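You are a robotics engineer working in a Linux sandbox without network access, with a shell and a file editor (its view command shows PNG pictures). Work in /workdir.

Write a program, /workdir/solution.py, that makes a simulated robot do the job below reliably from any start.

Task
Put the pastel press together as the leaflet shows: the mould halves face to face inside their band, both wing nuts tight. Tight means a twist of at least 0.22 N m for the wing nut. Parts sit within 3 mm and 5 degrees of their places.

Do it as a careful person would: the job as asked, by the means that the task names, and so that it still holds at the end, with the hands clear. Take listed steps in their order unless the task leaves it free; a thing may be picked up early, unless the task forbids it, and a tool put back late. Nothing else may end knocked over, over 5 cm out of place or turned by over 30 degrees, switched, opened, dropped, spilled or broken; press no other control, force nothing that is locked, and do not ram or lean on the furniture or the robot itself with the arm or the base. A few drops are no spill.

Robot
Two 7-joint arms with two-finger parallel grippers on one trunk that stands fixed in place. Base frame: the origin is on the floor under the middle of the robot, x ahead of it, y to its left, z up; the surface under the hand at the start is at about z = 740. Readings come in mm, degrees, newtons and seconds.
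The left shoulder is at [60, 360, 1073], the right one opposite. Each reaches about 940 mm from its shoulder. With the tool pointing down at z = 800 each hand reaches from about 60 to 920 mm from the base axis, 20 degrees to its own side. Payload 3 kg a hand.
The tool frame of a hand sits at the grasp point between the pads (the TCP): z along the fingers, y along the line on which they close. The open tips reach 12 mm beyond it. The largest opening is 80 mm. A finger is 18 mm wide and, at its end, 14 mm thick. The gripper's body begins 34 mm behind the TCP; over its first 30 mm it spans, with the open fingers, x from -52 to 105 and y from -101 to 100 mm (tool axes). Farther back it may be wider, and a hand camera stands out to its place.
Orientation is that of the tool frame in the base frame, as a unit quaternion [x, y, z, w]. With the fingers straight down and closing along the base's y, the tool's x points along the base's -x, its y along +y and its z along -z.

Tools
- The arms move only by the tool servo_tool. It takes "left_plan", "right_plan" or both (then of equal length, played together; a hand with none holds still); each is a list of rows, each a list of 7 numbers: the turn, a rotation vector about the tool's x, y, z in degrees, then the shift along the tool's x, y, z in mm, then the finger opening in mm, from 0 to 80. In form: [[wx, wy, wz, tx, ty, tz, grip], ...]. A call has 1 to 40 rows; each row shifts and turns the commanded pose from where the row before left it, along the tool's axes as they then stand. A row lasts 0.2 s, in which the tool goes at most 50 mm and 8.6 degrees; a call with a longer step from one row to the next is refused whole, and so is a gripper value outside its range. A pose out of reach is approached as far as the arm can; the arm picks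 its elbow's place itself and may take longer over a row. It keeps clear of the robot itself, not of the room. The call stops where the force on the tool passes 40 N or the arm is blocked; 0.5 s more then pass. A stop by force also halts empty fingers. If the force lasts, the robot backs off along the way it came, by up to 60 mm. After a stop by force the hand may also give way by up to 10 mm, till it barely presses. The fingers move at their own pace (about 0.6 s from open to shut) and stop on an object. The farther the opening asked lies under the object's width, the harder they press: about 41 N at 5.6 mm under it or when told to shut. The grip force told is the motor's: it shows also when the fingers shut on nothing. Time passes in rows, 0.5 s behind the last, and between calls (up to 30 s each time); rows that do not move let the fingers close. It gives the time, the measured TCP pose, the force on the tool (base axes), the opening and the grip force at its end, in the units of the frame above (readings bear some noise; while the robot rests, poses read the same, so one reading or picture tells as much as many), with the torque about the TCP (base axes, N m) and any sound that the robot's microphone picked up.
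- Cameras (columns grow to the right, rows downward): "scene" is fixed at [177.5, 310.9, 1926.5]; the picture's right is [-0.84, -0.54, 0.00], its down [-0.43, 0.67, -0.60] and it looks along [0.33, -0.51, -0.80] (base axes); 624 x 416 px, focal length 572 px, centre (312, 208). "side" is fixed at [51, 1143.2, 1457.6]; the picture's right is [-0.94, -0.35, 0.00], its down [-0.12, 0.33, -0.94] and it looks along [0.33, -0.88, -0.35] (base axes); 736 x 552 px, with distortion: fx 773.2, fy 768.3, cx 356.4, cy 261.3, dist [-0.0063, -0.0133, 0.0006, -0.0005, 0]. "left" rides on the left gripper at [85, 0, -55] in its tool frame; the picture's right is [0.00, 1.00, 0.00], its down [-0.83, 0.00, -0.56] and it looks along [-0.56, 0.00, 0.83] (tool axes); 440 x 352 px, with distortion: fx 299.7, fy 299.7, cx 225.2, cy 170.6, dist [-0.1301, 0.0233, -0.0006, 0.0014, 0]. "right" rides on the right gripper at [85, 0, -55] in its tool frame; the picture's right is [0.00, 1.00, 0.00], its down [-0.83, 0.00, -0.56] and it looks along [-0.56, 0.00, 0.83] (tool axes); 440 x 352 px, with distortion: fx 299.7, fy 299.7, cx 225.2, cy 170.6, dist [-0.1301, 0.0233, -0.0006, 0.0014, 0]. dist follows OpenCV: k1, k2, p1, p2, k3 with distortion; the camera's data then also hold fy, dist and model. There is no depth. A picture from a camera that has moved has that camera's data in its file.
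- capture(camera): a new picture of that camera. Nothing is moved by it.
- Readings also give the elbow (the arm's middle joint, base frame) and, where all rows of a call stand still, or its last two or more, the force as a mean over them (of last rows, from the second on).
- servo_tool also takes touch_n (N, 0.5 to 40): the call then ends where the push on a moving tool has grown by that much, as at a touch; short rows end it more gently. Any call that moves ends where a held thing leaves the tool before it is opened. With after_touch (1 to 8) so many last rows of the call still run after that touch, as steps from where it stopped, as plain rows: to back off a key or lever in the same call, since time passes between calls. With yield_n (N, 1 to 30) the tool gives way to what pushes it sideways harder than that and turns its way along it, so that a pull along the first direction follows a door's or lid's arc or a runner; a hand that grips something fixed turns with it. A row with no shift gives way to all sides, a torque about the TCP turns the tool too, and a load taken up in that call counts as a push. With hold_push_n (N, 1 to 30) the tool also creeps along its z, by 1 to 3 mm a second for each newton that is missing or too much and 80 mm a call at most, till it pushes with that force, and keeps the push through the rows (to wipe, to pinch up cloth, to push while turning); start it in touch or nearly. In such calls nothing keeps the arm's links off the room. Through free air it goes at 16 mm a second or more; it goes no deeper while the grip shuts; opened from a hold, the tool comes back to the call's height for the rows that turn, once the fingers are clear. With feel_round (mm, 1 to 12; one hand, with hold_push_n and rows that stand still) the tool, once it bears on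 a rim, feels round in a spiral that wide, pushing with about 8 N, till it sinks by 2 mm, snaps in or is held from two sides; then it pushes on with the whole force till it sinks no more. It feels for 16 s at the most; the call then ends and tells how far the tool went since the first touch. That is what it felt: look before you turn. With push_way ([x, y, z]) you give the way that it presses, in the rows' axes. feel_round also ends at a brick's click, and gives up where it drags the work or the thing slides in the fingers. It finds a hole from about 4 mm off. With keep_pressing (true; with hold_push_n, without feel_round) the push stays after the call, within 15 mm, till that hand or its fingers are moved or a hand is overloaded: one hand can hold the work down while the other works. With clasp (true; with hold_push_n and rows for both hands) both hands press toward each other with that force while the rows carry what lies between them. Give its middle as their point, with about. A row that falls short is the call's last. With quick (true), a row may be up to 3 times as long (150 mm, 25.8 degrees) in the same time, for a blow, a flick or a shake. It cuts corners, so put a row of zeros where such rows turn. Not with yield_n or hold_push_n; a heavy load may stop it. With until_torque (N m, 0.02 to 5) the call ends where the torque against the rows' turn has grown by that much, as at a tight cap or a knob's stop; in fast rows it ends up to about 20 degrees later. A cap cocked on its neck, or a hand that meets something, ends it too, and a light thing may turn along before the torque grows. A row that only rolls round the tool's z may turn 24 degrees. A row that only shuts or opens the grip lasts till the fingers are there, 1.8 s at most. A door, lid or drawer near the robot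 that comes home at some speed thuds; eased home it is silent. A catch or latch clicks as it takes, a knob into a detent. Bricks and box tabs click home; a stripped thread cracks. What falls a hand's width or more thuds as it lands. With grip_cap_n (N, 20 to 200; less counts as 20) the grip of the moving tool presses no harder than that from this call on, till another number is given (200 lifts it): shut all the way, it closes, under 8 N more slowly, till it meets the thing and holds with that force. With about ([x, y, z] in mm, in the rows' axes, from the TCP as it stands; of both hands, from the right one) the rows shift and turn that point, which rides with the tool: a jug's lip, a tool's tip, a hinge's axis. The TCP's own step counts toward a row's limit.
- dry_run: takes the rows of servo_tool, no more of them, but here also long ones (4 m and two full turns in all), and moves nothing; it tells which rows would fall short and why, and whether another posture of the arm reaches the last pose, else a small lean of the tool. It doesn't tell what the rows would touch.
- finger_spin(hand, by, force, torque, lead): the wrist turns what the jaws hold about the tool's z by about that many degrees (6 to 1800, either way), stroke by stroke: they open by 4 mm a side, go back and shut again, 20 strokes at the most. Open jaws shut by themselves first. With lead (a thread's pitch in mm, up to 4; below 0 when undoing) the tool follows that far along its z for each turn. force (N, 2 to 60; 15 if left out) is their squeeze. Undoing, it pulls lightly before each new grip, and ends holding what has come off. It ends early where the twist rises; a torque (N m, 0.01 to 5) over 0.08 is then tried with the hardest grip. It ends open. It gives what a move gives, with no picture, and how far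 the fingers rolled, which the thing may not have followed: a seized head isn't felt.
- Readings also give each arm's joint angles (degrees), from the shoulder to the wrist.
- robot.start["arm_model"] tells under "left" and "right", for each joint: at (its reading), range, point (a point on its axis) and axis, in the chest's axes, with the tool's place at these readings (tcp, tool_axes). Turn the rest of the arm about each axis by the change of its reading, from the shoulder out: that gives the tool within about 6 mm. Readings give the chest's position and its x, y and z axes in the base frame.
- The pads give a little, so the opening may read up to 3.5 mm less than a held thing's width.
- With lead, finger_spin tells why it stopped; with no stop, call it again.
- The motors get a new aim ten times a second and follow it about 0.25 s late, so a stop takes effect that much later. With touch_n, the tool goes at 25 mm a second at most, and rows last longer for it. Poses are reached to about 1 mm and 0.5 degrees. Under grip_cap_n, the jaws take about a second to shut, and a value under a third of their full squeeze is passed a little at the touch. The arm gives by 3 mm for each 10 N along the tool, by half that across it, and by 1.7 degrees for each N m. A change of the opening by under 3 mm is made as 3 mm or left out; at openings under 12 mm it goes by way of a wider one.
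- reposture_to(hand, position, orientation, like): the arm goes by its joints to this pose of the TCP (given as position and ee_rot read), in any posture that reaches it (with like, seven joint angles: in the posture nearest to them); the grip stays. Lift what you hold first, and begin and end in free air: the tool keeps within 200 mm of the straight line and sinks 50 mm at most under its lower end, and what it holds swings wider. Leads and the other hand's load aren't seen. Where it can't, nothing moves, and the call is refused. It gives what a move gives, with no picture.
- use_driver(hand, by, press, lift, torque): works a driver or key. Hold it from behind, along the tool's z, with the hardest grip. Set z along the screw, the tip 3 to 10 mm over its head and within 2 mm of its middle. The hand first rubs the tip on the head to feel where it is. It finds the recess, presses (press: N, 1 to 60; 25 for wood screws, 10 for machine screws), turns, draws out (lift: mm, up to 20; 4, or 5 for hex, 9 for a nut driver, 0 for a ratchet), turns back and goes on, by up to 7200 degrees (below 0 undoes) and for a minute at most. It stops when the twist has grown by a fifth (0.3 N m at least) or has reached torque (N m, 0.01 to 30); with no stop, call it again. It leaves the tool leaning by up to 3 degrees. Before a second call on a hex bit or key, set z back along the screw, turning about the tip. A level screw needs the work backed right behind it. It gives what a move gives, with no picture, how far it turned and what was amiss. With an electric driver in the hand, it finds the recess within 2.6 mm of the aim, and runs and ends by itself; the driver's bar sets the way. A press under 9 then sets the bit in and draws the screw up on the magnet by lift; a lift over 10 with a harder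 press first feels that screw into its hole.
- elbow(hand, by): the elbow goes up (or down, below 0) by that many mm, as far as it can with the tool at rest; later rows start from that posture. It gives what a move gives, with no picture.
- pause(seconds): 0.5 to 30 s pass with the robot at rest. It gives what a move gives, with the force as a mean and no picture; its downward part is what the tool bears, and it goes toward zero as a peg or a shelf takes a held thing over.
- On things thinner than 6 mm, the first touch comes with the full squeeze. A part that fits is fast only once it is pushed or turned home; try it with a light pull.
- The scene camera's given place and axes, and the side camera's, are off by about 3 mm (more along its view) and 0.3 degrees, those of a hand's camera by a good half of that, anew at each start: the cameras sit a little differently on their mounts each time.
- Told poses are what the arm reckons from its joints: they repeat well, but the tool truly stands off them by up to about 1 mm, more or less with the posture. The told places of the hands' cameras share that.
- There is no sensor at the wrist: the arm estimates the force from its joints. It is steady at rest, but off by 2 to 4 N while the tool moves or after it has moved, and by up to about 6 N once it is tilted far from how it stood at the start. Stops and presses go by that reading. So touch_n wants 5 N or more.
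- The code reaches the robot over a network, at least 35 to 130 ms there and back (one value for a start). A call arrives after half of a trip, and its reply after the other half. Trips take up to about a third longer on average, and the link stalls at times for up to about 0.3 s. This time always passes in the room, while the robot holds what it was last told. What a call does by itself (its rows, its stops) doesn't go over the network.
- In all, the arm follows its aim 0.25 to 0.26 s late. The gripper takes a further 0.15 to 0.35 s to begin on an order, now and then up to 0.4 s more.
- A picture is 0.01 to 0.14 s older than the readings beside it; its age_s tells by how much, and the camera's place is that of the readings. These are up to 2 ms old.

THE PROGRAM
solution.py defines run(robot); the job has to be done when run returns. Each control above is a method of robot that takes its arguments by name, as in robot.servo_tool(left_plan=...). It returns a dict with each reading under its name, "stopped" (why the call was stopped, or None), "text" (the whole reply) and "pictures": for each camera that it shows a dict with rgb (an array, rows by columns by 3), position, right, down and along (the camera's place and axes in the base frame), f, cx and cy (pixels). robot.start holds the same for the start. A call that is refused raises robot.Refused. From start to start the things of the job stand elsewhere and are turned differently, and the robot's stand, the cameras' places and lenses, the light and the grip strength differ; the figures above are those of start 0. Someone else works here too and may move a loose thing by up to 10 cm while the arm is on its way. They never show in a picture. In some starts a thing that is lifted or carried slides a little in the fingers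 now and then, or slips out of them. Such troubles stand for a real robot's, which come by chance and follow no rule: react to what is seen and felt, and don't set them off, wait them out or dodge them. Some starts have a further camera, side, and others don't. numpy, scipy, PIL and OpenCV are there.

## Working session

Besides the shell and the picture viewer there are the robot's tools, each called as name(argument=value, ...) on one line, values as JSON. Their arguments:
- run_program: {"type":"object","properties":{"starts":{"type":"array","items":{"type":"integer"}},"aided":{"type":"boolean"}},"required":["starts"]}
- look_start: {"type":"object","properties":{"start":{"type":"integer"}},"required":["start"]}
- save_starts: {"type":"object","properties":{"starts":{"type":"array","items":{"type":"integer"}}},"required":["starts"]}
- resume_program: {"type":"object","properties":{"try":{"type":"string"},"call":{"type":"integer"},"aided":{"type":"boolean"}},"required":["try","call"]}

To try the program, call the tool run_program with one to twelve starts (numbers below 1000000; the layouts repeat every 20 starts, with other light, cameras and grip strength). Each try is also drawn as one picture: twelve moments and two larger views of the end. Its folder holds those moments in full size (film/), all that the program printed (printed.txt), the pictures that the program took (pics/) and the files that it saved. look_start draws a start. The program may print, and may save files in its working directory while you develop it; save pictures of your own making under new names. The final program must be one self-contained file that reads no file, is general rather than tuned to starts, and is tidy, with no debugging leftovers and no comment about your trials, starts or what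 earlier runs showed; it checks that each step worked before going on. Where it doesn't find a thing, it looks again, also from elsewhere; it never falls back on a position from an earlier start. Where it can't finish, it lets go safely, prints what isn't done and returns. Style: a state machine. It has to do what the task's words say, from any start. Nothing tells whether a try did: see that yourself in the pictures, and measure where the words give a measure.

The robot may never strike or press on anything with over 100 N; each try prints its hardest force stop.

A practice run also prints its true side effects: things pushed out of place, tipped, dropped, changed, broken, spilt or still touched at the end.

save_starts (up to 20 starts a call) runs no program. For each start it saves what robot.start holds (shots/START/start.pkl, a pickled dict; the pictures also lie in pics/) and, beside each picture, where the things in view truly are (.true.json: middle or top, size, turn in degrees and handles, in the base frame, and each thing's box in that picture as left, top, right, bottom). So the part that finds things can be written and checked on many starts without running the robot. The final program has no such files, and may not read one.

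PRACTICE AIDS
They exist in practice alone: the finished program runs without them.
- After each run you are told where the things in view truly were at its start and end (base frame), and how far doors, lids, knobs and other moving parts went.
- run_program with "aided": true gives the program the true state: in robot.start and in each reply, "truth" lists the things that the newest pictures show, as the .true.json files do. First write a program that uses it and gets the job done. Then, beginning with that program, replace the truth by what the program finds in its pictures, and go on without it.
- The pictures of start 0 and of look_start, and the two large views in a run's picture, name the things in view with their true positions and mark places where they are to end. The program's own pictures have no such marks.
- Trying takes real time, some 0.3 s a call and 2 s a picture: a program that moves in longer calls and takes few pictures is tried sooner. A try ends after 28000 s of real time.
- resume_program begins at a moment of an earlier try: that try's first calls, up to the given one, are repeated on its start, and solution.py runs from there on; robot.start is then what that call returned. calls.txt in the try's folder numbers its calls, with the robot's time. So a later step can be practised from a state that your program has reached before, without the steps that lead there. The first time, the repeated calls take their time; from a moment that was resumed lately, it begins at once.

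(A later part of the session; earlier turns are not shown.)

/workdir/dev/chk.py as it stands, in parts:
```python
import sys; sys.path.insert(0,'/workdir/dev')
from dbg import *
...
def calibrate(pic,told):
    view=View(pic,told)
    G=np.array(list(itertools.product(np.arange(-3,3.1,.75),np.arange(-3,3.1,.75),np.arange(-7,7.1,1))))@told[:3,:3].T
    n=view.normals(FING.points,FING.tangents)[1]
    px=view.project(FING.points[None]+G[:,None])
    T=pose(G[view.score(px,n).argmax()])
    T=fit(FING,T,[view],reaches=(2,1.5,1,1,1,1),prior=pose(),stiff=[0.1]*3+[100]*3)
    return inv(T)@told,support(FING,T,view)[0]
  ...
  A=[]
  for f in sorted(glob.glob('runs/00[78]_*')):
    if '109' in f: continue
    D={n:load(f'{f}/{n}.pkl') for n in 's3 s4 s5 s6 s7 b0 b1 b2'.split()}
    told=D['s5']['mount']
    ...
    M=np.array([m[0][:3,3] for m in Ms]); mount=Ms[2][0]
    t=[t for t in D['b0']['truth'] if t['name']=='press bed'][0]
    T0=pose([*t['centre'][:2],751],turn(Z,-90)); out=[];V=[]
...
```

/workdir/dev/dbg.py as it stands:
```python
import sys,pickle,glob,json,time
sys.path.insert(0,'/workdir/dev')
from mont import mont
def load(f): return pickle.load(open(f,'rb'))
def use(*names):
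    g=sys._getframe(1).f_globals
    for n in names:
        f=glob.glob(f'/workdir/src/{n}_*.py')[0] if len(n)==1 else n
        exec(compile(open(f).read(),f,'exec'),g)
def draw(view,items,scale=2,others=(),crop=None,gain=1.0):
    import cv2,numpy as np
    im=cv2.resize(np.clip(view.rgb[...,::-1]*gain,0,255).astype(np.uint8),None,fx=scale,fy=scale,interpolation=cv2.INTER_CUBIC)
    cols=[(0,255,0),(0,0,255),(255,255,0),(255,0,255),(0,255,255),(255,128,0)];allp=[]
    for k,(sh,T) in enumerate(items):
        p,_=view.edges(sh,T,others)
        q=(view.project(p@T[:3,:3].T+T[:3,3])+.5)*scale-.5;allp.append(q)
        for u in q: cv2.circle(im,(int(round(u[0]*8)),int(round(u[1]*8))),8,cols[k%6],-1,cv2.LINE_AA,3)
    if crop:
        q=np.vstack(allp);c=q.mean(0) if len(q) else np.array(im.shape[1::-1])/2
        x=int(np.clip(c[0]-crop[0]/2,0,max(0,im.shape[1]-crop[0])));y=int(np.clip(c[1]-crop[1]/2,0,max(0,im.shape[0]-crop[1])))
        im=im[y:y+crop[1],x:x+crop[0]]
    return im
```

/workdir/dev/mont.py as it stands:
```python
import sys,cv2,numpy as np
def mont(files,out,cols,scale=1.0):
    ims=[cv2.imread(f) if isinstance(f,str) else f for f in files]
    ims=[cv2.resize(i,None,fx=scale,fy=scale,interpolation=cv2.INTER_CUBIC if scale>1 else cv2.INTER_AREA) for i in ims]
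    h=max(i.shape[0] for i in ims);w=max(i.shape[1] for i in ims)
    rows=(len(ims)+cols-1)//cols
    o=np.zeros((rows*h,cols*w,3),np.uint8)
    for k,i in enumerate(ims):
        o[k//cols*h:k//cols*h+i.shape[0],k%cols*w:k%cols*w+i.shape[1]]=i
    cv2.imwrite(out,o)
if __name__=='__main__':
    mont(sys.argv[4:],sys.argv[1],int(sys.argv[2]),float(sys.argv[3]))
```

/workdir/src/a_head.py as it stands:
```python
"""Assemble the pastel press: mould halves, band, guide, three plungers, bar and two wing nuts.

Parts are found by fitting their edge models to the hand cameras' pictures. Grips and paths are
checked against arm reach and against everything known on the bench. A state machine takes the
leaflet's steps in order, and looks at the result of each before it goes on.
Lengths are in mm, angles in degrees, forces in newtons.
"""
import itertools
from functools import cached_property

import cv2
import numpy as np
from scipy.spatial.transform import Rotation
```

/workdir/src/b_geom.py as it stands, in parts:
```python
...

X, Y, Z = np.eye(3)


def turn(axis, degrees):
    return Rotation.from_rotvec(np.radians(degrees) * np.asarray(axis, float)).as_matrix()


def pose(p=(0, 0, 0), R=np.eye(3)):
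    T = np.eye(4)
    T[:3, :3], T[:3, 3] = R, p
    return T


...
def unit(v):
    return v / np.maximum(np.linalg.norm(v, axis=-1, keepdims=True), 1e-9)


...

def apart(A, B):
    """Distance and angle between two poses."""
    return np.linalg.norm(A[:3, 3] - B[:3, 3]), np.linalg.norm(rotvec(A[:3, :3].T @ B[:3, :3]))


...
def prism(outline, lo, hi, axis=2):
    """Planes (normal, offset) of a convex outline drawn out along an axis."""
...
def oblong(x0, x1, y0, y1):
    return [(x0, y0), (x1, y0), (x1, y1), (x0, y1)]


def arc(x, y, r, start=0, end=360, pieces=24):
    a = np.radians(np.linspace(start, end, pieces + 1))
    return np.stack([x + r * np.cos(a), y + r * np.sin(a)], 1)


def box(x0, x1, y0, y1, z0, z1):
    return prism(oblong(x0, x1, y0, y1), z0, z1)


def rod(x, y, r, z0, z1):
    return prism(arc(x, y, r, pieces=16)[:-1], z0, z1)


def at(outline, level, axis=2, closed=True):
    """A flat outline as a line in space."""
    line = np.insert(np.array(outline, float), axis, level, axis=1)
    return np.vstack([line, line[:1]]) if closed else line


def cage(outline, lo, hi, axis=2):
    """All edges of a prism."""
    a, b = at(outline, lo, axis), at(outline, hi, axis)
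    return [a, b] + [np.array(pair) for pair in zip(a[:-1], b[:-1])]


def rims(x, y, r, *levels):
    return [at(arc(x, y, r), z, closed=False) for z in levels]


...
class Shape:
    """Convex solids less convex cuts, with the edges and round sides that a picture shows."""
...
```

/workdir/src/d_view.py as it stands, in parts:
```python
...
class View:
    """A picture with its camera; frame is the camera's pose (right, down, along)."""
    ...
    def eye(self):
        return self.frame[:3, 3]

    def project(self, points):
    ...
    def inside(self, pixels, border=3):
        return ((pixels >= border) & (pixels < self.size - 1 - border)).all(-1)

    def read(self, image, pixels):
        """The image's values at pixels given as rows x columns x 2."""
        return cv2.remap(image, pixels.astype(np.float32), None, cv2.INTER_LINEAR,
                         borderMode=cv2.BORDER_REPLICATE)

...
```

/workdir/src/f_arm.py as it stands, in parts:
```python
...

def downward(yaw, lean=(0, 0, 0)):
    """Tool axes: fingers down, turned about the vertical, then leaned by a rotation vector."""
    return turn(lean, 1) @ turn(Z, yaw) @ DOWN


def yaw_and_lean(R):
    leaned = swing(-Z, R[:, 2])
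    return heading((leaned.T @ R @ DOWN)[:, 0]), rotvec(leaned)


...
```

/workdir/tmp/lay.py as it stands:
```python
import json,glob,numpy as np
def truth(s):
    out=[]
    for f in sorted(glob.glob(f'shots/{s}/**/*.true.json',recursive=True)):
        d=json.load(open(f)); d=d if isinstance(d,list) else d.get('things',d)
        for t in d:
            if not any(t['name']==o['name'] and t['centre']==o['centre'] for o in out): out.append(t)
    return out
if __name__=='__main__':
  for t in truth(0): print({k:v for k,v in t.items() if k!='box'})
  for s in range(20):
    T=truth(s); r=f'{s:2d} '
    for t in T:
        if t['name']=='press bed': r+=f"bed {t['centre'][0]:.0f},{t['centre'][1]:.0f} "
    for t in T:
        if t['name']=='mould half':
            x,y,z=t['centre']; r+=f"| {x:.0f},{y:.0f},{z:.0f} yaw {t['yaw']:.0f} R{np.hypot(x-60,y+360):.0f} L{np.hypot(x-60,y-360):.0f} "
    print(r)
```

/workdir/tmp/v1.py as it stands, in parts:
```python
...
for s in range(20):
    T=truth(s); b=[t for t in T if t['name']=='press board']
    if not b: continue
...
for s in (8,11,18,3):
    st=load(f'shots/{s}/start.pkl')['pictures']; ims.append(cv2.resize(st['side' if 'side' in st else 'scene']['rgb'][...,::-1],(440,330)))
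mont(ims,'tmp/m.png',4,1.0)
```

View /workdir/tmp/m.png

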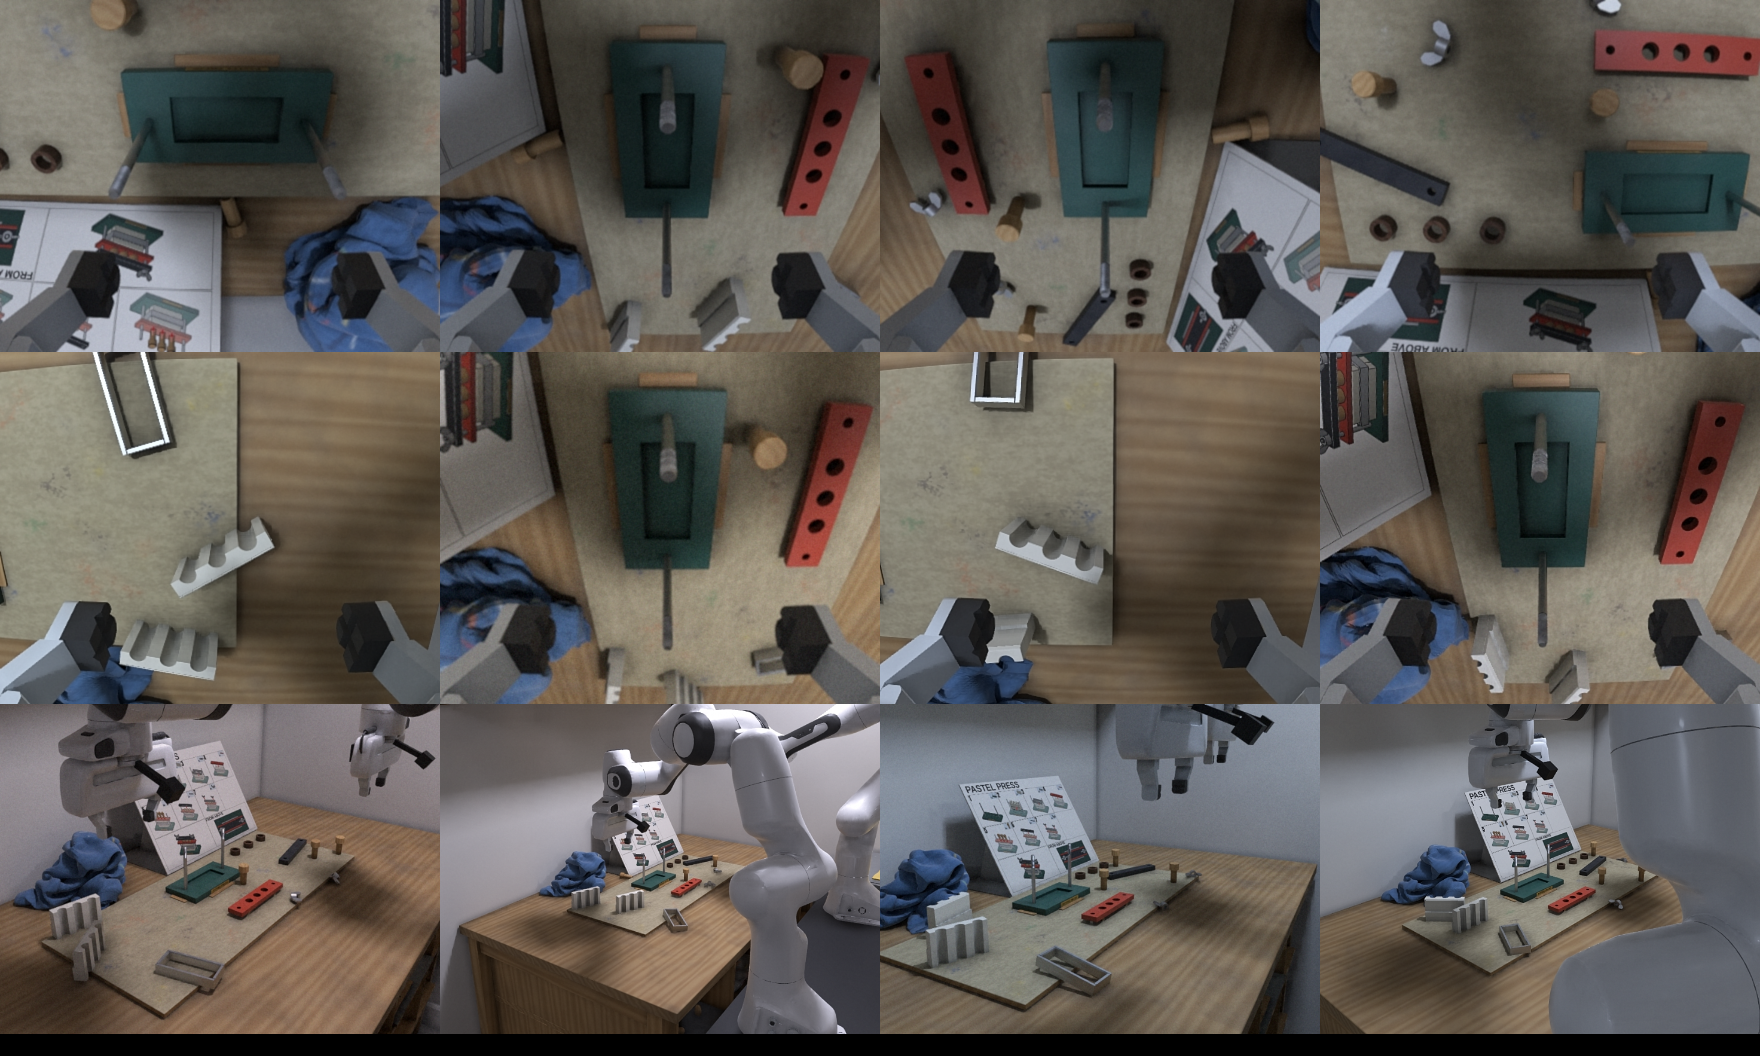

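```bash
cd /workdir && cat > dev/hull.py <<'E'
import sys; sys.path.insert(0,'/workdir/dev')
from chk import *
V=[]
for f in sorted(glob.glob('runs/00[78]_*')):
    if '109' in f: continue
    D={n:load(f'{f}/{n}.pkl') for n in 's0 s1 s2 s3 s4 s5 s6 s7 b0 b1 b2'.split()}
    M={'left':calibrate(D['s0']['pic'],D['s0']['mount'])[0],'right':calibrate(D['s5']['pic'],D['s5']['mount'])[0]}
    b=np.array([t for t in D['b0']['truth'] if t['name']=='press bed'][0]['centre']); b[2]=751
    for n,d in D.items():
        v=View(d['pic'],pose(-b)@d['tool']@M[d['side']]); v.rgb8=d['pic']['rgb']; V.append((f[-3:],n,v))
for s in range(20):
    st=load(f'shots/{s}/start.pkl')
    from glob import glob as g
    sys.path.insert(0,'/workdir/tmp'); from lay import truth
    b=np.array([t for t in truth(s) if t['name']=='press board'][0]['centre'])+[60,0,0]; b[2]=751
    for n,p in st['pictures'].items():
        v=View(p); v.frame=pose(-b)@v.frame; v.rgb8=p['rgb']; V.append((s,n,v))
G=np.stack(np.meshgrid(np.arange(90,340,10),np.arange(50,360,10),np.arange(-5,160,5),indexing='ij'),-1).astype(float)
P=G.reshape(-1,3); yes=np.zeros(len(P)); no=np.zeros(len(P))
for s,n,v in V:
    r=v.rgb; blue=(r[...,2]>1.45*r[...,0]+3)
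    blue=cv2.morphologyEx(blue.astype(np.uint8),cv2.MORPH_CLOSE,np.ones((9,9)))
    px=v.project(P); ok=v.inside(px)&(((P-v.eye)@v.frame[:3,2])>30); q=px[ok].round().astype(int)
    if n in('scene','side'):
        if blue[q[:,1],q[:,0]].mean()<.15: continue
        w=4
    else: w=1
    isb=blue[q[:,1],q[:,0]]>0
    fing=(q[:,1]>240)&(np.abs(q[:,0]-225)>90) if n not in('scene','side') else np.zeros(len(q),bool)
    yes[ok]+=w*isb; no[ok]+=w*(~isb&~fing)
occ=((yes/(yes+no+1e-9))>.8).reshape(G.shape[:3])
H=np.where(occ,G[...,2],-9).max(2).astype(int)
print('   ',' '.join(f'{y:3.0f}' for y in G[0,:,0,1]))
for x,row in zip(G[:,0,0,0],H[:14]): print(int(x),' '.join(f'{h:3d}' if h>-9 else '  .' for h in row))
pickle.dump([(s,n,v.frame) for s,n,v in V],open('tmp/frames.pkl','wb'))
# ortho mosaics
def ortho(z,views,x0=-260,x1=160,y0=-420,y1=420):
    g=np.stack(np.meshgrid(np.arange(x1,x0,-.5),np.arange(y1,y0,-.5),[z],indexing='ij'),-1)[:,:,0].astype(float); out=[]
    for v in views:
        px=v.project(g); im=v.read(v.rgb,px); im[~v.inside(px)|((px[...,1]>245)&(np.abs(px[...,0]-225)>90))]=np.nan; out.append(im)
    return np.nan_to_num(np.nanmedian(np.array(out,np.float16),0)).astype(np.uint8)[...,::-1].copy()
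im=ortho(14,[v for s,n,v in V if s in('101','112','113') and n in('s0','s3','s4','s7','b0','s6')])
for x in range(-250,160,50): cv2.line(im,(0,(160-x)*2),(1680,(160-x)*2),(255,255,255),1); cv2.putText(im,str(x),(2,(160-x)*2-3),0,.5,(0,255,255))
for y in range(-400,420,50): cv2.line(im,((420-y)*2,0),((420-y)*2,840),(255,255,255),1); cv2.putText(im,str(y),((420-y)*2+2,12),0,.5,(0,255,255))
cv2.imwrite('tmp/m.png',im)
E
python3 dev/hull.py 2>&1 | grep -v Warn
```

```text
  return np.nan_to_num(np.nanmedian(np.array(out,np.float16),0)).astype(np.uint8)[...,::-1].copy()
     50  60  70  80  90 100 110 120 130 140 150 160 170 180 190 200 210 220 230 240 250 260 270 280 290 300 310 320 330 340 350
90   .   .   .   .   .   .   .   .   .   .   .   .   .   .   .   .   .   .   .   .   .   .   .   .   .   .   .   .   .   .   .
100   .   .   .   .   .   .   .   .   .   .   .   .   .   .   .   .   .   .   .   .   .   .   .   .   .   .   .   .   .   .   .
110   .   .   .   .   .   .   .   .   .   .   .   .  85  85  85  80  90 105  95  65   .   .   .   .   .   .   .   .   .   .   .
120   .   .   .   .   .   .   .   .   .   .   . 105 110 100  90 125 145 150 150  70  65   .   .   .   .   .   .   .   .   .   .
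130   .   .   .   .   .   .   .   .   .  95 110 120 130 130 135 145 150 150 150 135  55   .   .   .   .   .   .   .   .   .   .
140   .   .   .   .   .   .   .   .  95 105 115 125 135 140 140 145 145 150 145 135 115   0   .   .   .   .   .   .   .   .   .
150   .   .   .   .   .   .  70  90 100 110 125 130 135 140 145 140 145 145 140 125 110   0   .   .   .   .   .   .   .   .   .
160   .   .   .   .   .  60  90  95 110 120 125 135 135 140 145 145 140 145 135 120 115  95   .   .   .   .   .   .   .   .   .
170   .   .   .   .   .  80  95 110 115 125 130 130 135 140 140 140 140 135 115 110 110  95  70   .   .   .   .   .   .   .   .
180   .   .   .   .  70  90 105 110 120 125 130 130 135 135 140 140 135 130 110 105 100  95  75  65   .   .   .   .   .   .   .
190   .   .   .  50  80 100 105 115 120 125 125 130 135 135 140 140 135 125 110 100  95  85  80  65  40   .   .   .   .   .   .
200   .   .   .  60  85  95 105 115 115 120 125 130 130 135 135 135 125 120 110 105  90  80  75  65  50  25   .   .   .   .   .
210   .   .   .  65  85  95 105 110 115 120 125 130 130 135 135 130 120 115 105  95  85  80  70  65  50  30   .   .   .   .   .
220   .   .   .  65  85  95 105 110 115 120 125 125 130 130 130 120 115 105  95  85  80  75  70  60  55  40   .   .   .   .   .
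```

View /workdir/tmp/m.png

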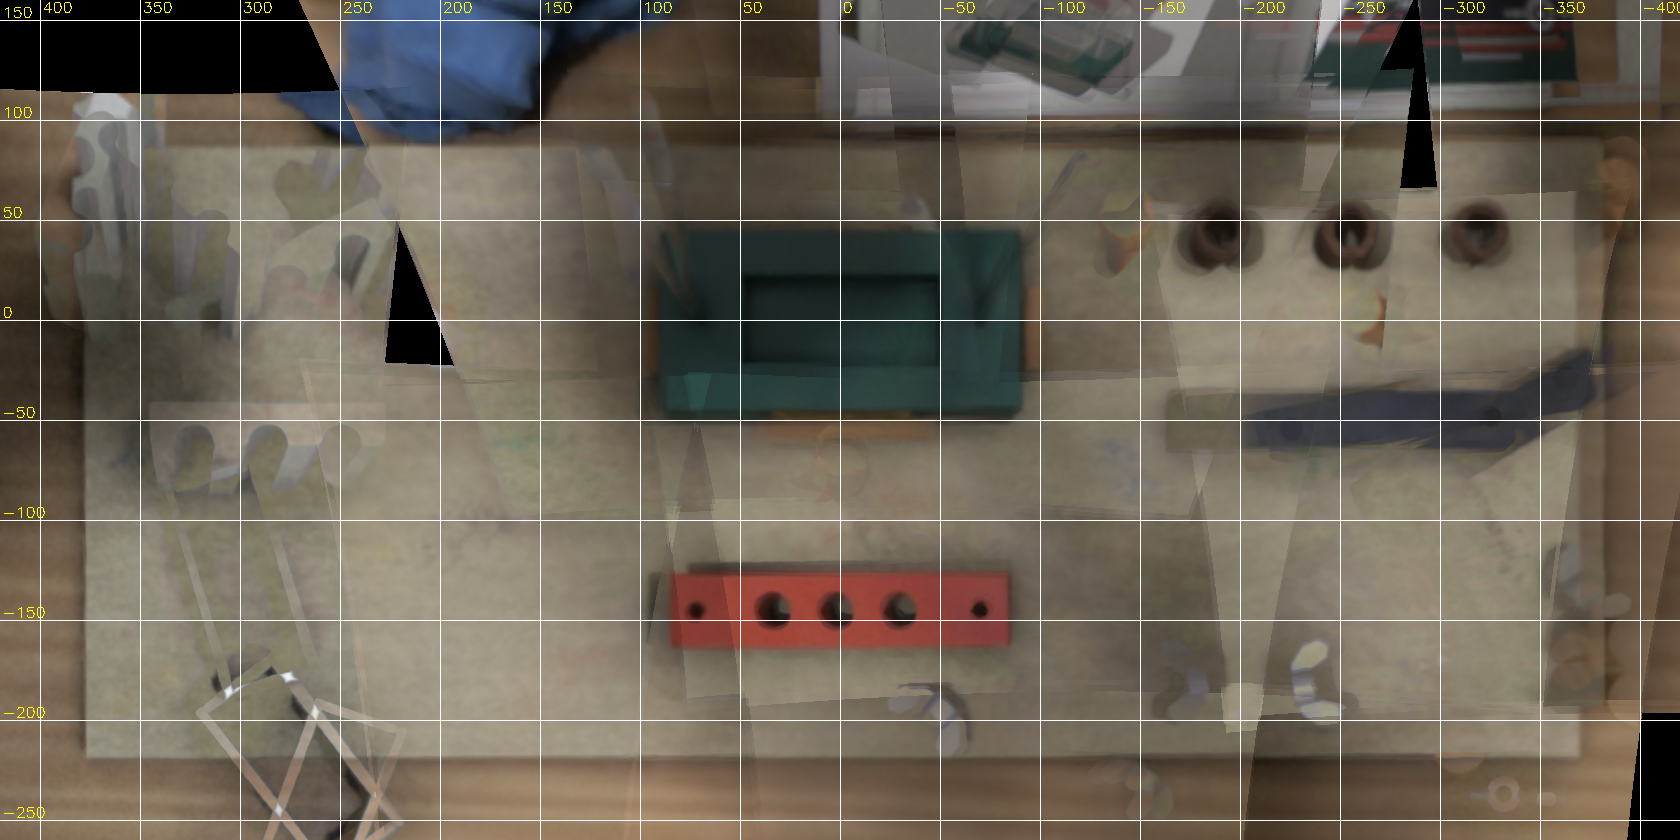

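```bash
cd /workdir && cat > tmp/v2.py <<'E'
import sys; sys.path.insert(0,'/workdir/dev'); sys.path.insert(0,'/workdir/tmp')
from chk import *
from lay import truth
for f in sorted(glob.glob('runs/00[78]_*')):
    if '109' in f: continue
    T=sum([load(f'{f}/{n}.pkl')['truth'] for n in 's6 s7 b0 b1 b2'.split()],[])
    b=np.array([t for t in T if t['name']=='press bed'][0]['centre']); b[2]=751
    L=[t for t in T if 'leaf' in t['name'] or 'sheet' in t['name']][:1]
    print(f[-3:],[(np.array(t['centre'])-b,t['size'],t['yaw'],t['tilt'],t['foot_top_z']) for t in L], set(t['name'] for t in T if not any(k in t['name'] for k in ('press b','mould','nut','plunger'))))
G=np.stack(np.meshgrid(np.arange(90,340,10),np.arange(50,360,20),np.arange(-5,160,5),indexing='ij'),-1).astype(float)
P=G.reshape(-1,3); yes=np.zeros(len(P)); no=np.zeros(len(P)); ims=[]
for s in range(20):
    st=load(f'shots/{s}/start.pkl')
    b=np.array([t for t in truth(s) if t['name']=='press board'][0]['centre'])+[60,0,0]; b[2]=751
    for n in ('side','scene'):
        if n not in st['pictures']: continue
        v=View(st['pictures'][n]); v.frame=pose(-b)@v.frame
        r=v.rgb; blue=(r[...,2]>1.45*r[...,0]+3); blue=cv2.morphologyEx(blue.astype(np.uint8),cv2.MORPH_CLOSE,np.ones((5,5)))
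        px=v.project(P); ok=v.inside(px); q=px[ok].round().astype(int); isb=blue[q[:,1],q[:,0]]>0
        if ok.mean()<.9 or isb.mean()<.25: continue
        d=unit(np.array([215,190,50])-v.eye)
        if abs(d[0])<.45:
            yes[ok]+=isb; no[ok]+=~isb; print(s,n,d)
occ=((yes/(yes+no+1e-9))>.75).reshape(G.shape[:3])
H=np.where(occ,G[...,2],-9).max(2).astype(int)
print('   ',' '.join(f'{y:3.0f}' for y in G[0,:,0,1]))
for x,row in zip(G[:,0,0,0],H[:12]): print(int(x),' '.join(f'{h:3d}' if h>-9 else '  .' for h in row))
E
python3 tmp/v2.py
```

```text
t14 [(array([ 208., -200.,  122.]), [420.0, 193.0, 265.0], -90.0, 0, [740.0, 1005.0])] {'press leaflet', 'blue painting t-shirt'}
rt3 [(array([ 214., -196.,  122.]), [420.0, 193.0, 265.0], -90.0, 0, [740.0, 1005.0])] {'press leaflet', 'blue painting t-shirt'}
100 [(array([ 208., -200.,  122.]), [420.0, 193.0, 265.0], -90.0, 0, [740.0, 1005.0])] {'press leaflet', 'blue painting t-shirt'}
101 [(array([ 208., -200.,  122.]), [420.0, 193.0, 265.0], -90.0, 0, [740.0, 1005.0])] {'press leaflet', 'blue painting t-shirt'}
102 [(array([ 208., -200.,  122.]), [420.0, 193.0, 265.0], -90.0, 0, [740.0, 1005.0])] {'press leaflet', 'blue painting t-shirt'}
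105 [(array([ 210., -191.,  122.]), [420.0, 193.0, 265.0], -90.0, 0, [740.0, 1005.0])] {'press leaflet', 'blue painting t-shirt'}
108 [(array([ 208., -200.,  122.]), [420.0, 193.0, 265.0], -90.0, 0, [740.0, 1005.0])] {'press leaflet', 'blue painting t-shirt'}
111 [(array([ 212., -216.,  122.]), [420.0, 193.0, 265.0], -91.0, 0, [740.0, 1005.0])] {'press leaflet', 'blue painting t-shirt'}
112 [(array([ 219., -142.,  122.]), [420.0, 193.0, 265.0], -90.0, 0, [740.0, 1005.0])] {'press leaflet', 'blue painting t-shirt'}
113 [(array([ 214., -216.,  122.]), [420.0, 193.0, 265.0], -88.0, 0, [740.0, 1005.0])] {'press leaflet', 'blue painting t-shirt'}
115 [(array([ 208., -200.,  122.]), [420.0, 193.0, 265.0], -90.0, 0, [740.0, 1005.0])] {'press leaflet', 'blue painting t-shirt'}
117 [(array([ 208., -200.,  122.]), [420.0, 193.0, 265.0], -90.0, 0, [740.0, 1005.0])] {'press leaflet', 'blue painting t-shirt'}
118 [(array([ 208., -200.,  122.]), [420.0, 193.0, 265.0], -90.0, 0, [740.0, 1005.0])] {'press leaflet', 'blue painting t-shirt'}
2 scene [ 0.44 -0.39 -0.81]
3 scene [ 0.3   0.64 -0.71]
4 scene [ 0.23 -0.64 -0.73]
5 scene [ 0.15 -0.57 -0.81]
7 scene [ 0.43  0.56 -0.71]
10 scene [ 0.25 -0.61 -0.75]
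14 scene [ 0.41  0.62 -0.68]
15 scene [ 0.32 -0.62 -0.72]
16 scene [ 0.2   0.61 -0.77]
17 scene [ 0.34  0.61 -0.72]
     50  70  90 110 130 150 170 190 210 230 250 270 290 310 330 350
90   .   .   .   .   .   .   .   .   .   .   .   .   .   .   .   .
100   .   .   .   .   .   .   .   .   .   .   .   .   .   .   .   .
110   .   .   .   .   .   .   .  65  55  25   .   .   .   .   .   .
120   .   .   .   .   .   .  45  70  60  40  10   .   .   .   .   .
130   .   .   .   .   . 115 135 110  60  40  15   .   .   .   .   .
140   .   .   .  60  95 120 145 130  95  40  15  -5   .   .   .   .
150   .   .   .  75 105 125 150 145 115  80  15   .   .   .   .   .
160   .   .  60  80 110 140 155 145 125  95  60   .   .   .   .   .
170   .  40  65  90 120 145 155 150 125 105  70   .   .   .   .   .
180   .  50  75 105 130 140 155 150 125 105  80  55   .   .   .   .
190   .  60  70 110 120 140 155 145 130 105  85  55  30   .   .   .
200   .  65  85 105 125 145 155 140 125 110  90  65  35   .   .   .
```

```bash
cd /workdir && cat > src/c_parts.py <<'E'


# ---------------------------------------------------------------------------------- the kit

# Each part is drawn upright, on its own origin; the bed's x runs through its studs.
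STUDS, BORES = (-70, 70), (-31, 0, 31)
STUD_TOP, POCKET_FLOOR, BOARD_THICKNESS = 122, 8, 11


def half_shape():
    profile = [(0, 0), (22, 0), (22, 25), (18, 25), (18, 57), (16.4, 60), (0, 60)]
    face = np.vstack([[(-49, 0)], *(arc(x, 0, 8.5, 180, 0, 12) for x in BORES), [(49, 0)]])
    lines = [at(profile, x, 0, False) for x in (-49, 49)] + [at(face, z, closed=False) for z in (0, 60)]
    lines += [[(-49, y, z), (49, y, z)] for y, z in profile[1:-1]]
    lines += [[(x, 0, 0), (x, 0, 60)] for x in [-49, 49] + [b + r for b in BORES for r in (-8.5, 8.5)]]
    solids = [box(-49, 49, 0, 22, 0, 25), prism([(0, 0), (18, 0), *profile[4:]], -49, 49, 0)]
    return Shape(solids, [rod(x, 0, 8.5, -1, 61) for x in BORES], lines)


def band_shape():
    lines = cage(oblong(-54.5, 54.5, -23.5, 23.5), 0, 18) + cage(oblong(-50.3, 50.3, -19.5, 19.5), 0, 18)
    return Shape([box(-54.5, 54.5, -23.5, 23.5, 0, 18)], [box(-50.3, 50.3, -19.5, 19.5, -1, 19)], lines)


def plate_shape(width, height, holes):
    outline = oblong(-84, 84, -width / 2, width / 2)
    lines = cage(outline, 0, height) + [rim for x, r in holes for rim in rims(x, 0, r, 0, height)]
    return Shape([prism(outline, 0, height)], [rod(x, 0, r, -1, height + 1) for x, r in holes], lines)


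def plunger_shape():
    rounds = [(0, 0, 7.9, 0, 35), (0, 0, 12, 35, 51)]
    lines = rims(0, 0, 12, 35, 51) + rims(0, 0, 7.9, 0)
    return Shape([rod(0, 0, 7.9, 0, 36), rod(0, 0, 12, 35, 51)], [], lines, rounds, 2.0)


def nut_shape():
    wing = np.array([(8.7, 2.3), (13, 3), (21, 11.1), (22, 19), (18, 23.3), (11.9, 21.2), (7.3, 11.3)])
    wings = [wing, wing * [-1, 1]]
    lines = rims(0, 0, 8.8, 0, 11.3) + rims(0, 0, 4.2, 0, 11.3)
    lines += [at(w, y, 1, False) for w in wings for y in (-2, 2)]
    solids = [rod(0, 0, 8.8, 0, 11.3)] + [prism(w, -2, 2, 1) for w in wings]
    return Shape(solids, [rod(0, 0, 4.2, -1, 12)], lines, [(0, 0, 8.8, 0, 11.3)], 1.5)


def bed_shape():
    studs = [(x, 0, 3.9, 14, STUD_TOP) for x in STUDS]
    lines = [at(oblong(-90, 90, -45, 45), 14), at(oblong(-50, 50, -23, 23), 14)]
    lines += [rim for x in STUDS for rim in rims(x, 0, 3.9, STUD_TOP)]
    solids = [box(-90, 90, -45, 45, 0, 14)] + [rod(*stud) for stud in studs]
    return Shape(solids, [box(-50, 50, -23, 23, POCKET_FLOOR, 15)], lines, studs)


def leaflet_shape():
    return Shape([prism([(0, 0), (134, 265), (193, 0)], -210, 210, 0)], [],
                 [[(-210, 134, 265), (-210, 0, 0), (210, 0, 0), (210, 134, 265)]], pitch=5.0)


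def blocks(*prisms, pitch=6.0):
    """A shape that only has to be kept clear of, from the arguments of its prisms."""
    return Shape([prism(*p) for p in prisms], [], [line for p in prisms for line in cage(*p)], pitch=pitch)


# The board carries the bed's cleats, two rests for the guide and three sockets. In the bed's axes:
BOARD = oblong(-380, 380, -220, 100)
GROUND = Shape([prism(BOARD, -BOARD_THICKNESS, 0), box(-1500, 1500, -1000, 1000, -60, -BOARD_THICKNESS)])
FITTINGS = [blocks((oblong(-100, 100, -22, 22), 0, 7), (oblong(-44, 44, -56, 56), 0, 7)),
            blocks(*((oblong(x - 6, x + 6, -160, -130), 0, 7.5) for x in (-52, 52))),
            blocks(*((arc(x, 45, 14, pieces=8)[:-1], 0, 14) for x in (190, 255, 320)))]
CLOTH = blocks(([(110, -11), (118, 55), (175, 125), (300, 125), (300, -11)], -230, -110, 0),
               ([(125, -11), (175, 65), (300, 65), (300, -11)], -300, -80, 0), pitch=12.0)

# The edges of an open finger as the hand's own camera sees them, in the tool's axes.
FINGER_EDGES = np.array([
    [(9.13, 49.30, 7.00), (9.23, 49.30, -5.00)], [(7.44, 47.02, 10.43), (7.28, 41.04, 10.44)],
    [(8.00, 47.93, -6.35), (-6.00, 47.94, -6.32)], [(-8.18, 45.92, -6.01), (-9.25, 41.17, -5.32)],
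    [(8.89, 54.33, 7.00), (8.89, 54.44, -4.70)], [(9.10, 55.87, -6.61), (9.80, 61.25, -15.78)],
    [(-8.89, 48.52, -7.07), (-9.37, 52.33, -13.80)], [(9.21, 48.24, -6.87), (10.15, 54.97, -18.51)]])
FINGERS = Shape([box(-20, 20, -100, 100, -200, -100)], [], [*FINGER_EDGES, *FINGER_EDGES * [1, -1, 1]], pitch=1.5)
HOUSING = blocks(([(-22, -33), (22, -33), (33, -110), (-33, -110)], -103, 103, 1),
                 (oblong(-54, -20, -83, -43), -18, 18, 1),
                 ([(97, -47), (72, -62), (91, -85), (114, -69)], -18, 18, 1),
                 ([(28, -99), (31, -88), (85, -67), (88, -78)], -6, 6, 1),
                 (arc(0, 0, 50, pieces=8)[:-1], -250, -108), pitch=9.0)


@cache
def jaws(opening):
    profiles = [np.array([(0, 12), (14.4, 12), (14.4, -7), (0, -7)]),
                np.array([(7, -7), (16, -7), (27, -22), (27, -34), (7, -34)])]
    return blocks(*(((p + [opening / 2, 0]) * [side, 1], -half, half, 0)
                    for p, half in zip(profiles, (9, 10.5)) for side in (1, -1)), pitch=4.0)


class Grip(NamedTuple):
    """The tool's pose in a part's axes, the part's width between the pads, and how second-rate it is."""
    tool: np.ndarray
    width: float
    cost: float


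def grips(points, width, yaw=0, tilts=(0,), leans=(0,), depths=(3,), cost=0.0):
    """Grips on points of a part. The tool tilts about the line on which it closes and leans across
    it; depth is how far the point lies beyond the TCP. Earlier points and depths are preferred."""
    found = []
    for (i, point), (k, depth), tilt, lean, flip in itertools.product(
            enumerate(points), enumerate(depths), tilts, leans, (0, 180)):
        R = downward(yaw) @ turn(Y, tilt) @ turn(X, lean) @ turn(Z, flip)
        found.append(Grip(pose(point - depth * R[:, 2], R), width, cost + 2 * i + 3 * k + 2 * abs(lean)))
    return found


def both_ways(*values):
    return sorted({*values, *(-v for v in values)}, key=abs)


def flipped(height):
    """The poses in which a plate or frame is the same as before."""
    return [pose([0, 0, height * (R[2, 2] < 0)], R) for R in (np.eye(3), turn(Z, 180), turn(X, 180), turn(Y, 180))]


class Kind(NamedTuple):
    """A sort of part: seats are its poses in the finished press, twins the turns that leave it
    alike, and stances the ways in which it may lie about."""
    name: str
    shape: Shape
    seats: list
    twins: list
    stances: list
    grips: list


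UPRIGHT, ON_SIDE = np.eye(3), turn(X, 90)
ALL_ROUND = [pose(R=turn(Z, a)) for a in range(0, 360, 15)]

BED = Kind("bed", bed_shape(), [], ALL_ROUND[::12], [UPRIGHT], [])
LEAFLET = Kind("leaflet", leaflet_shape(), [], [pose()], [UPRIGHT], [])
HALF = Kind("mould half", half_shape(), [pose([0, 0, POCKET_FLOOR], turn(Z, a)) for a in (180, 0)],
            [pose()], [UPRIGHT],
            grips([(x, 9, 51) for x in both_ways(15.5, 42)], 18, 0, both_ways(0, 12, 25, 38), both_ways(0, 8, 15)))
BAND = Kind("band", band_shape(), [pose([0, 0, 33])], flipped(18), [UPRIGHT],
            grips([(x, 0, 11) for x in both_ways(0, 15, 25)], 47, 0, both_ways(0, 10, 20), depths=(4, 7)))
GUIDE = Kind("guide", plate_shape(36, 10, [(x, 4.3) for x in STUDS] + [(x, 8.4) for x in BORES]),
             [pose([0, 0, 68])], flipped(10), [UPRIGHT],
             grips([(x, 0, 5) for x in both_ways(0, 12, 24)], 36, 0, both_ways(0, 10), depths=(8, 9)))
PLUNGER = Kind("plunger", plunger_shape(), [pose([x, 0, 43]) for x in BORES], ALL_ROUND[:12],
               [UPRIGHT, turn(X, 83)],
               grips([(0, 0, 43)], 24, 0, both_ways(0, 10, 20, 30, 40, 50, 60, 70, 80, 90), depths=(4, 7)))
BAR = Kind("bar", plate_shape(26, 14, [(x, 4.5) for x in STUDS]), [pose([0, 0, 94])], flipped(14), [UPRIGHT],
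           grips([(x, 0, 8) for x in both_ways(0, 12, 24)], 26, 0, both_ways(0, 10), depths=(6, 8)))
NUT = Kind("wing nut", nut_shape(), [pose([x, 0, 108]) for x in STUDS], ALL_ROUND[::12], [UPRIGHT, ON_SIDE],
           grips([(0, 0, 16)], 44, 90, both_ways(0, 10, 20, 30, 40, 50, 60, 70, 80, 90), depths=(3, 5.5, 8)))
KIT = [HALF, BAND, GUIDE, PLUNGER, BAR, NUT]
E
python3 - <<'E'
s=open('/workdir/src/a_head.py').read().replace("from functools import cached_property\n","from functools import cache, cached_property\nfrom typing import NamedTuple\n"); open('/workdir/src/a_head.py','w').write(s)
s=open('/workdir/src/f_arm.py').read()
i=s.index('DOWN = '); j=s.index('def yaw_and_lean')
blk=s[i:j]; s=s[:i]+s[j:]
open('/workdir/src/f_arm.py','w').write(s)
b=open('/workdir/src/b_geom.py').read()
b=b.replace("X, Y, Z = np.eye(3)\n","X, Y, Z = np.eye(3)\nDOWN = np.diag([-1.0, 1.0, -1.0])\n").replace("def apart(A, B):",blk[blk.index('def downward'):]+"def apart(A, B):")
open('/workdir/src/b_geom.py','w').write(b)
E
python3 - <<'E'
import sys; sys.path.insert(0,'/workdir/dev')
from dbg import *
t=time.time(); use('a','b','c','d','f'); print(time.time()-t,[ (len(k.grips),len(k.shape.cloud)) for k in KIT],len(HOUSING.cloud),len(jaws(30).cloud))
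E
cat runs/008_start105/calls.txt | head -8; cat runs/003_start0/printed.txt | head -40 | cut -c1-400
```

```text
0.29813170433044434 [(280, 477), (100, 442), (60, 428), (76, 201), (60, 314), (114, 266)] 474 238
1 0.1 s capture
2 1.9 s servo_tool
3 3.3 s servo_tool
4 3.3 s capture
5 5.7 s servo_tool
6 5.7 s capture
7 7.7 s servo_tool
8 7.8 s capture
left go [ 450  250 1050] -> [ 450.3  250.  1050. ] rot err 0.28 f [ 2.2 -0.5  1.2] gap 80.1 None [23.3, -23.8, -7.3, 146.4, -3.3, 57.1, 18.4]
right go [ 600 -500 1050] -> [ 599.6 -500.5 1050.6] rot err 0.00 f [ 2.7  1.4 -3.6] gap 80.1 None [-16.0, 2.8, 1.5, 118.2, -0.1, 59.0, -14.6]
dict_keys(['stopped', 'text', 'clock', 'left_position', 'left_ee_rot', 'left_ft_force', 'left_ft_torque', 'left_finger_gap', 'left_grasp_force', 'left_joint angles', 'left_elbow', 'right_position', 'right_ee_rot', 'right_ft_force', 'right_ft_torque', 'right_finger_gap', 'right_grasp_force', 'right_joint angles', 'right_elbow', "right joints allow a turn about the tool's z of", 'chest position', 'c
clock: 4.4
left_position: [450.7, 249.5, 1049.9]
left_ee_rot: [-0.001, 1.0, 0.0, 0.0]
left_ft_force: [1.8, -0.2, 0.9]
left_ft_torque: [0.07, 0.15, -0.02]
left_finger_gap: 80.1
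left_grasp_force: 0.0
left_joint angles: [23.3, -23.6, -7.2, 146.2, -3.4, 57.2, 18.6]
left_elbow: [16.9, 389.9, 1395.0]
right_position: [599.6, -500.5, 1050.6]
right_ee_rot: [-0.001, 1.0, 0.0, 0.0]
right_ft_force: [2.7, 1.4, -3.6]
right_ft_torque: [-0.18, 0.33, -0.02]
right_finger_gap: 80.1
right_grasp_force: 0.1
right_joint angles: [-16.0, 2.8, 1.5, 118.2, -0.1, 59.0, -14.6]
right_elbow: [153.9, -385.0, 1385.0]
right joints allow a turn about the tool's z of: [130.0, -190.0]
chest position: [0.0, -0.0, 1073.0]
chest axes: [[1.0, 0.0, -0.0001], [0.0, 1.0, 0.0], [0.0001, 0.0, 1.0]]
dict_keys([])
right go [ 796.3 -500.  1028.9] -> [ 795.8 -500.3 1028.6] rot err 0.18 f [ 0.7  1.4 -3.4] gap 80.1 None [-13.4, 30.4, 2.7, 86.1, 1.8, 48.9, -12.2]
right go [ 866.3 -600.   998.9] -> [ 867.2 -599.6  998.7] rot err 0.31 f [ 2.3  2.3 -1.3] gap 80.1 None [-18.4, 58.5, 2.3, 42.4, 3.0, 64.7, -18.4]
right go [ 866.3 -400.   998.9] -> [ 865.6 -399.9  999.1] rot err 0.37 f [ 1.1  1.8 -1.9] gap 80.1 None [-3.9, 44.6, 1.5, 66.9, -0.7, 53.6, -2.5]
right go [ 836.3 -600.   918.9] -> [ 838.3 -599.4  916.8] rot err 0.64 f [ 2.3  2.3 -1.3] gap 80.1 None [-19.5, 52.3, 2.6, 65.4, 3.7, 48.3, -20.9]
right go [ 836.3 -400.   918.9] -> [ 836.4 -401.3  918.7] rot err 0.26 f [ 1.5  1.9 -3.1] gap 80.1 None [-3.8, 43.1, 0.9, 81.7, 0.0, 40.2, -3.0]
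dict_keys(['stopped', 'text', 'taken', 'truth', 'pictures'])
taken
[{'name': 'mould half', 'centre': [743.0, -75.0, 781.0], 'size': [98.0, 22.0, 60.0], 'yaw': 90.0, 'tilt': 0, 'foot_top_z': [751.0, 811.0]}, {'name': 'mould half', 'centre': [715.0, 11.0, 781.0], 'size': [98.0, 22.0, 60.0], 'yaw': -16.0, 'tilt': 0, 'foot_top_z': [751.0, 811.0]}, {'name': 'steel mould band', 'centre': [564.0, -45.0, 760.0], 'size': [109.0, 47.0, 18.0], 'yaw': 175.0, 'tilt': 0, 'foot
```

```bash
cd /workdir && ls src && sed -n 1,25p src/f_arm.py && python3 - <<'E'
import pickle
st=pickle.load(open('shots/0/start.pkl','rb')); print(list(st.keys())); print({k:(v if k!='rgb' else v.shape) for k,v in st['pictures']['right'].items()})
E
```

```text
a_head.py
b_geom.py
c_parts.py
d_view.py
f_arm.py

# ---------------------------------------------------------------------------------- arms

def yaw_and_lean(R):
    leaned = swing(-Z, R[:, 2])
    return heading((leaned.T @ R @ DOWN)[:, 0]), rotvec(leaned)


def between(A, B, winding=0, step=35.0, turn_step=7.5):
    """Tool poses on the straight way from A to B; winding adds whole turns of yaw."""
    (yaw0, lean0), (yaw1, lean1) = yaw_and_lean(A[:3, :3]), yaw_and_lean(B[:3, :3])
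    spin, way = wrap(yaw1 - yaw0) + 360 * winding, B[:3, 3] - A[:3, 3]
    swept = abs(spin) + np.linalg.norm(lean1 - lean0)
    n = int(max(1, np.ceil(np.linalg.norm(way) / step), np.ceil(swept / turn_step)))
    return [pose(A[:3, 3] + s * way, downward(yaw0 + s * spin, lean0 + s * (lean1 - lean0)))
            for s in np.arange(1, n + 1) / n]


class Kinematics:
    """One arm's joints, to tell beforehand which poses and paths it can follow."""

    def __init__(self, start, side):
        model = start["arm_model"][side]
        chest = pose(start["chest position"], np.array(start["chest axes"]).T)
        self.zero, self.limits = np.array(model["at"]), np.array(model["range"])
['stopped', 'text', 'clock', 'left_position', 'left_ee_rot', 'left_ft_force', 'left_ft_torque', 'left_finger_gap', 'left_grasp_force', 'left_joint angles', 'left_elbow', 'right_position', 'right_ee_rot', 'right_ft_force', 'right_ft_torque', 'right_finger_gap', 'right_grasp_force', 'right_joint angles', 'right_elbow', 'chest position', 'chest axes', 'pictures', 'arm_model']
{'position': array([ 399.3, -499.9, 1150.3]), 'right': array([-3.1e-03,  1.0e+00,  9.0e-04]), 'down': array([0.8266, 0.002 , 0.5627]), 'along': array([ 0.5627,  0.0024, -0.8266]), 'f': 299.7, 'cx': 225.2, 'cy': 170.6, 'fy': 299.7, 'dist': array([-0.1301,  0.0233, -0.0006,  0.0014,  0.    ]), 'model': 'radial', 'age_s': 0.017, 'rgb': (352, 440, 3)}
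```

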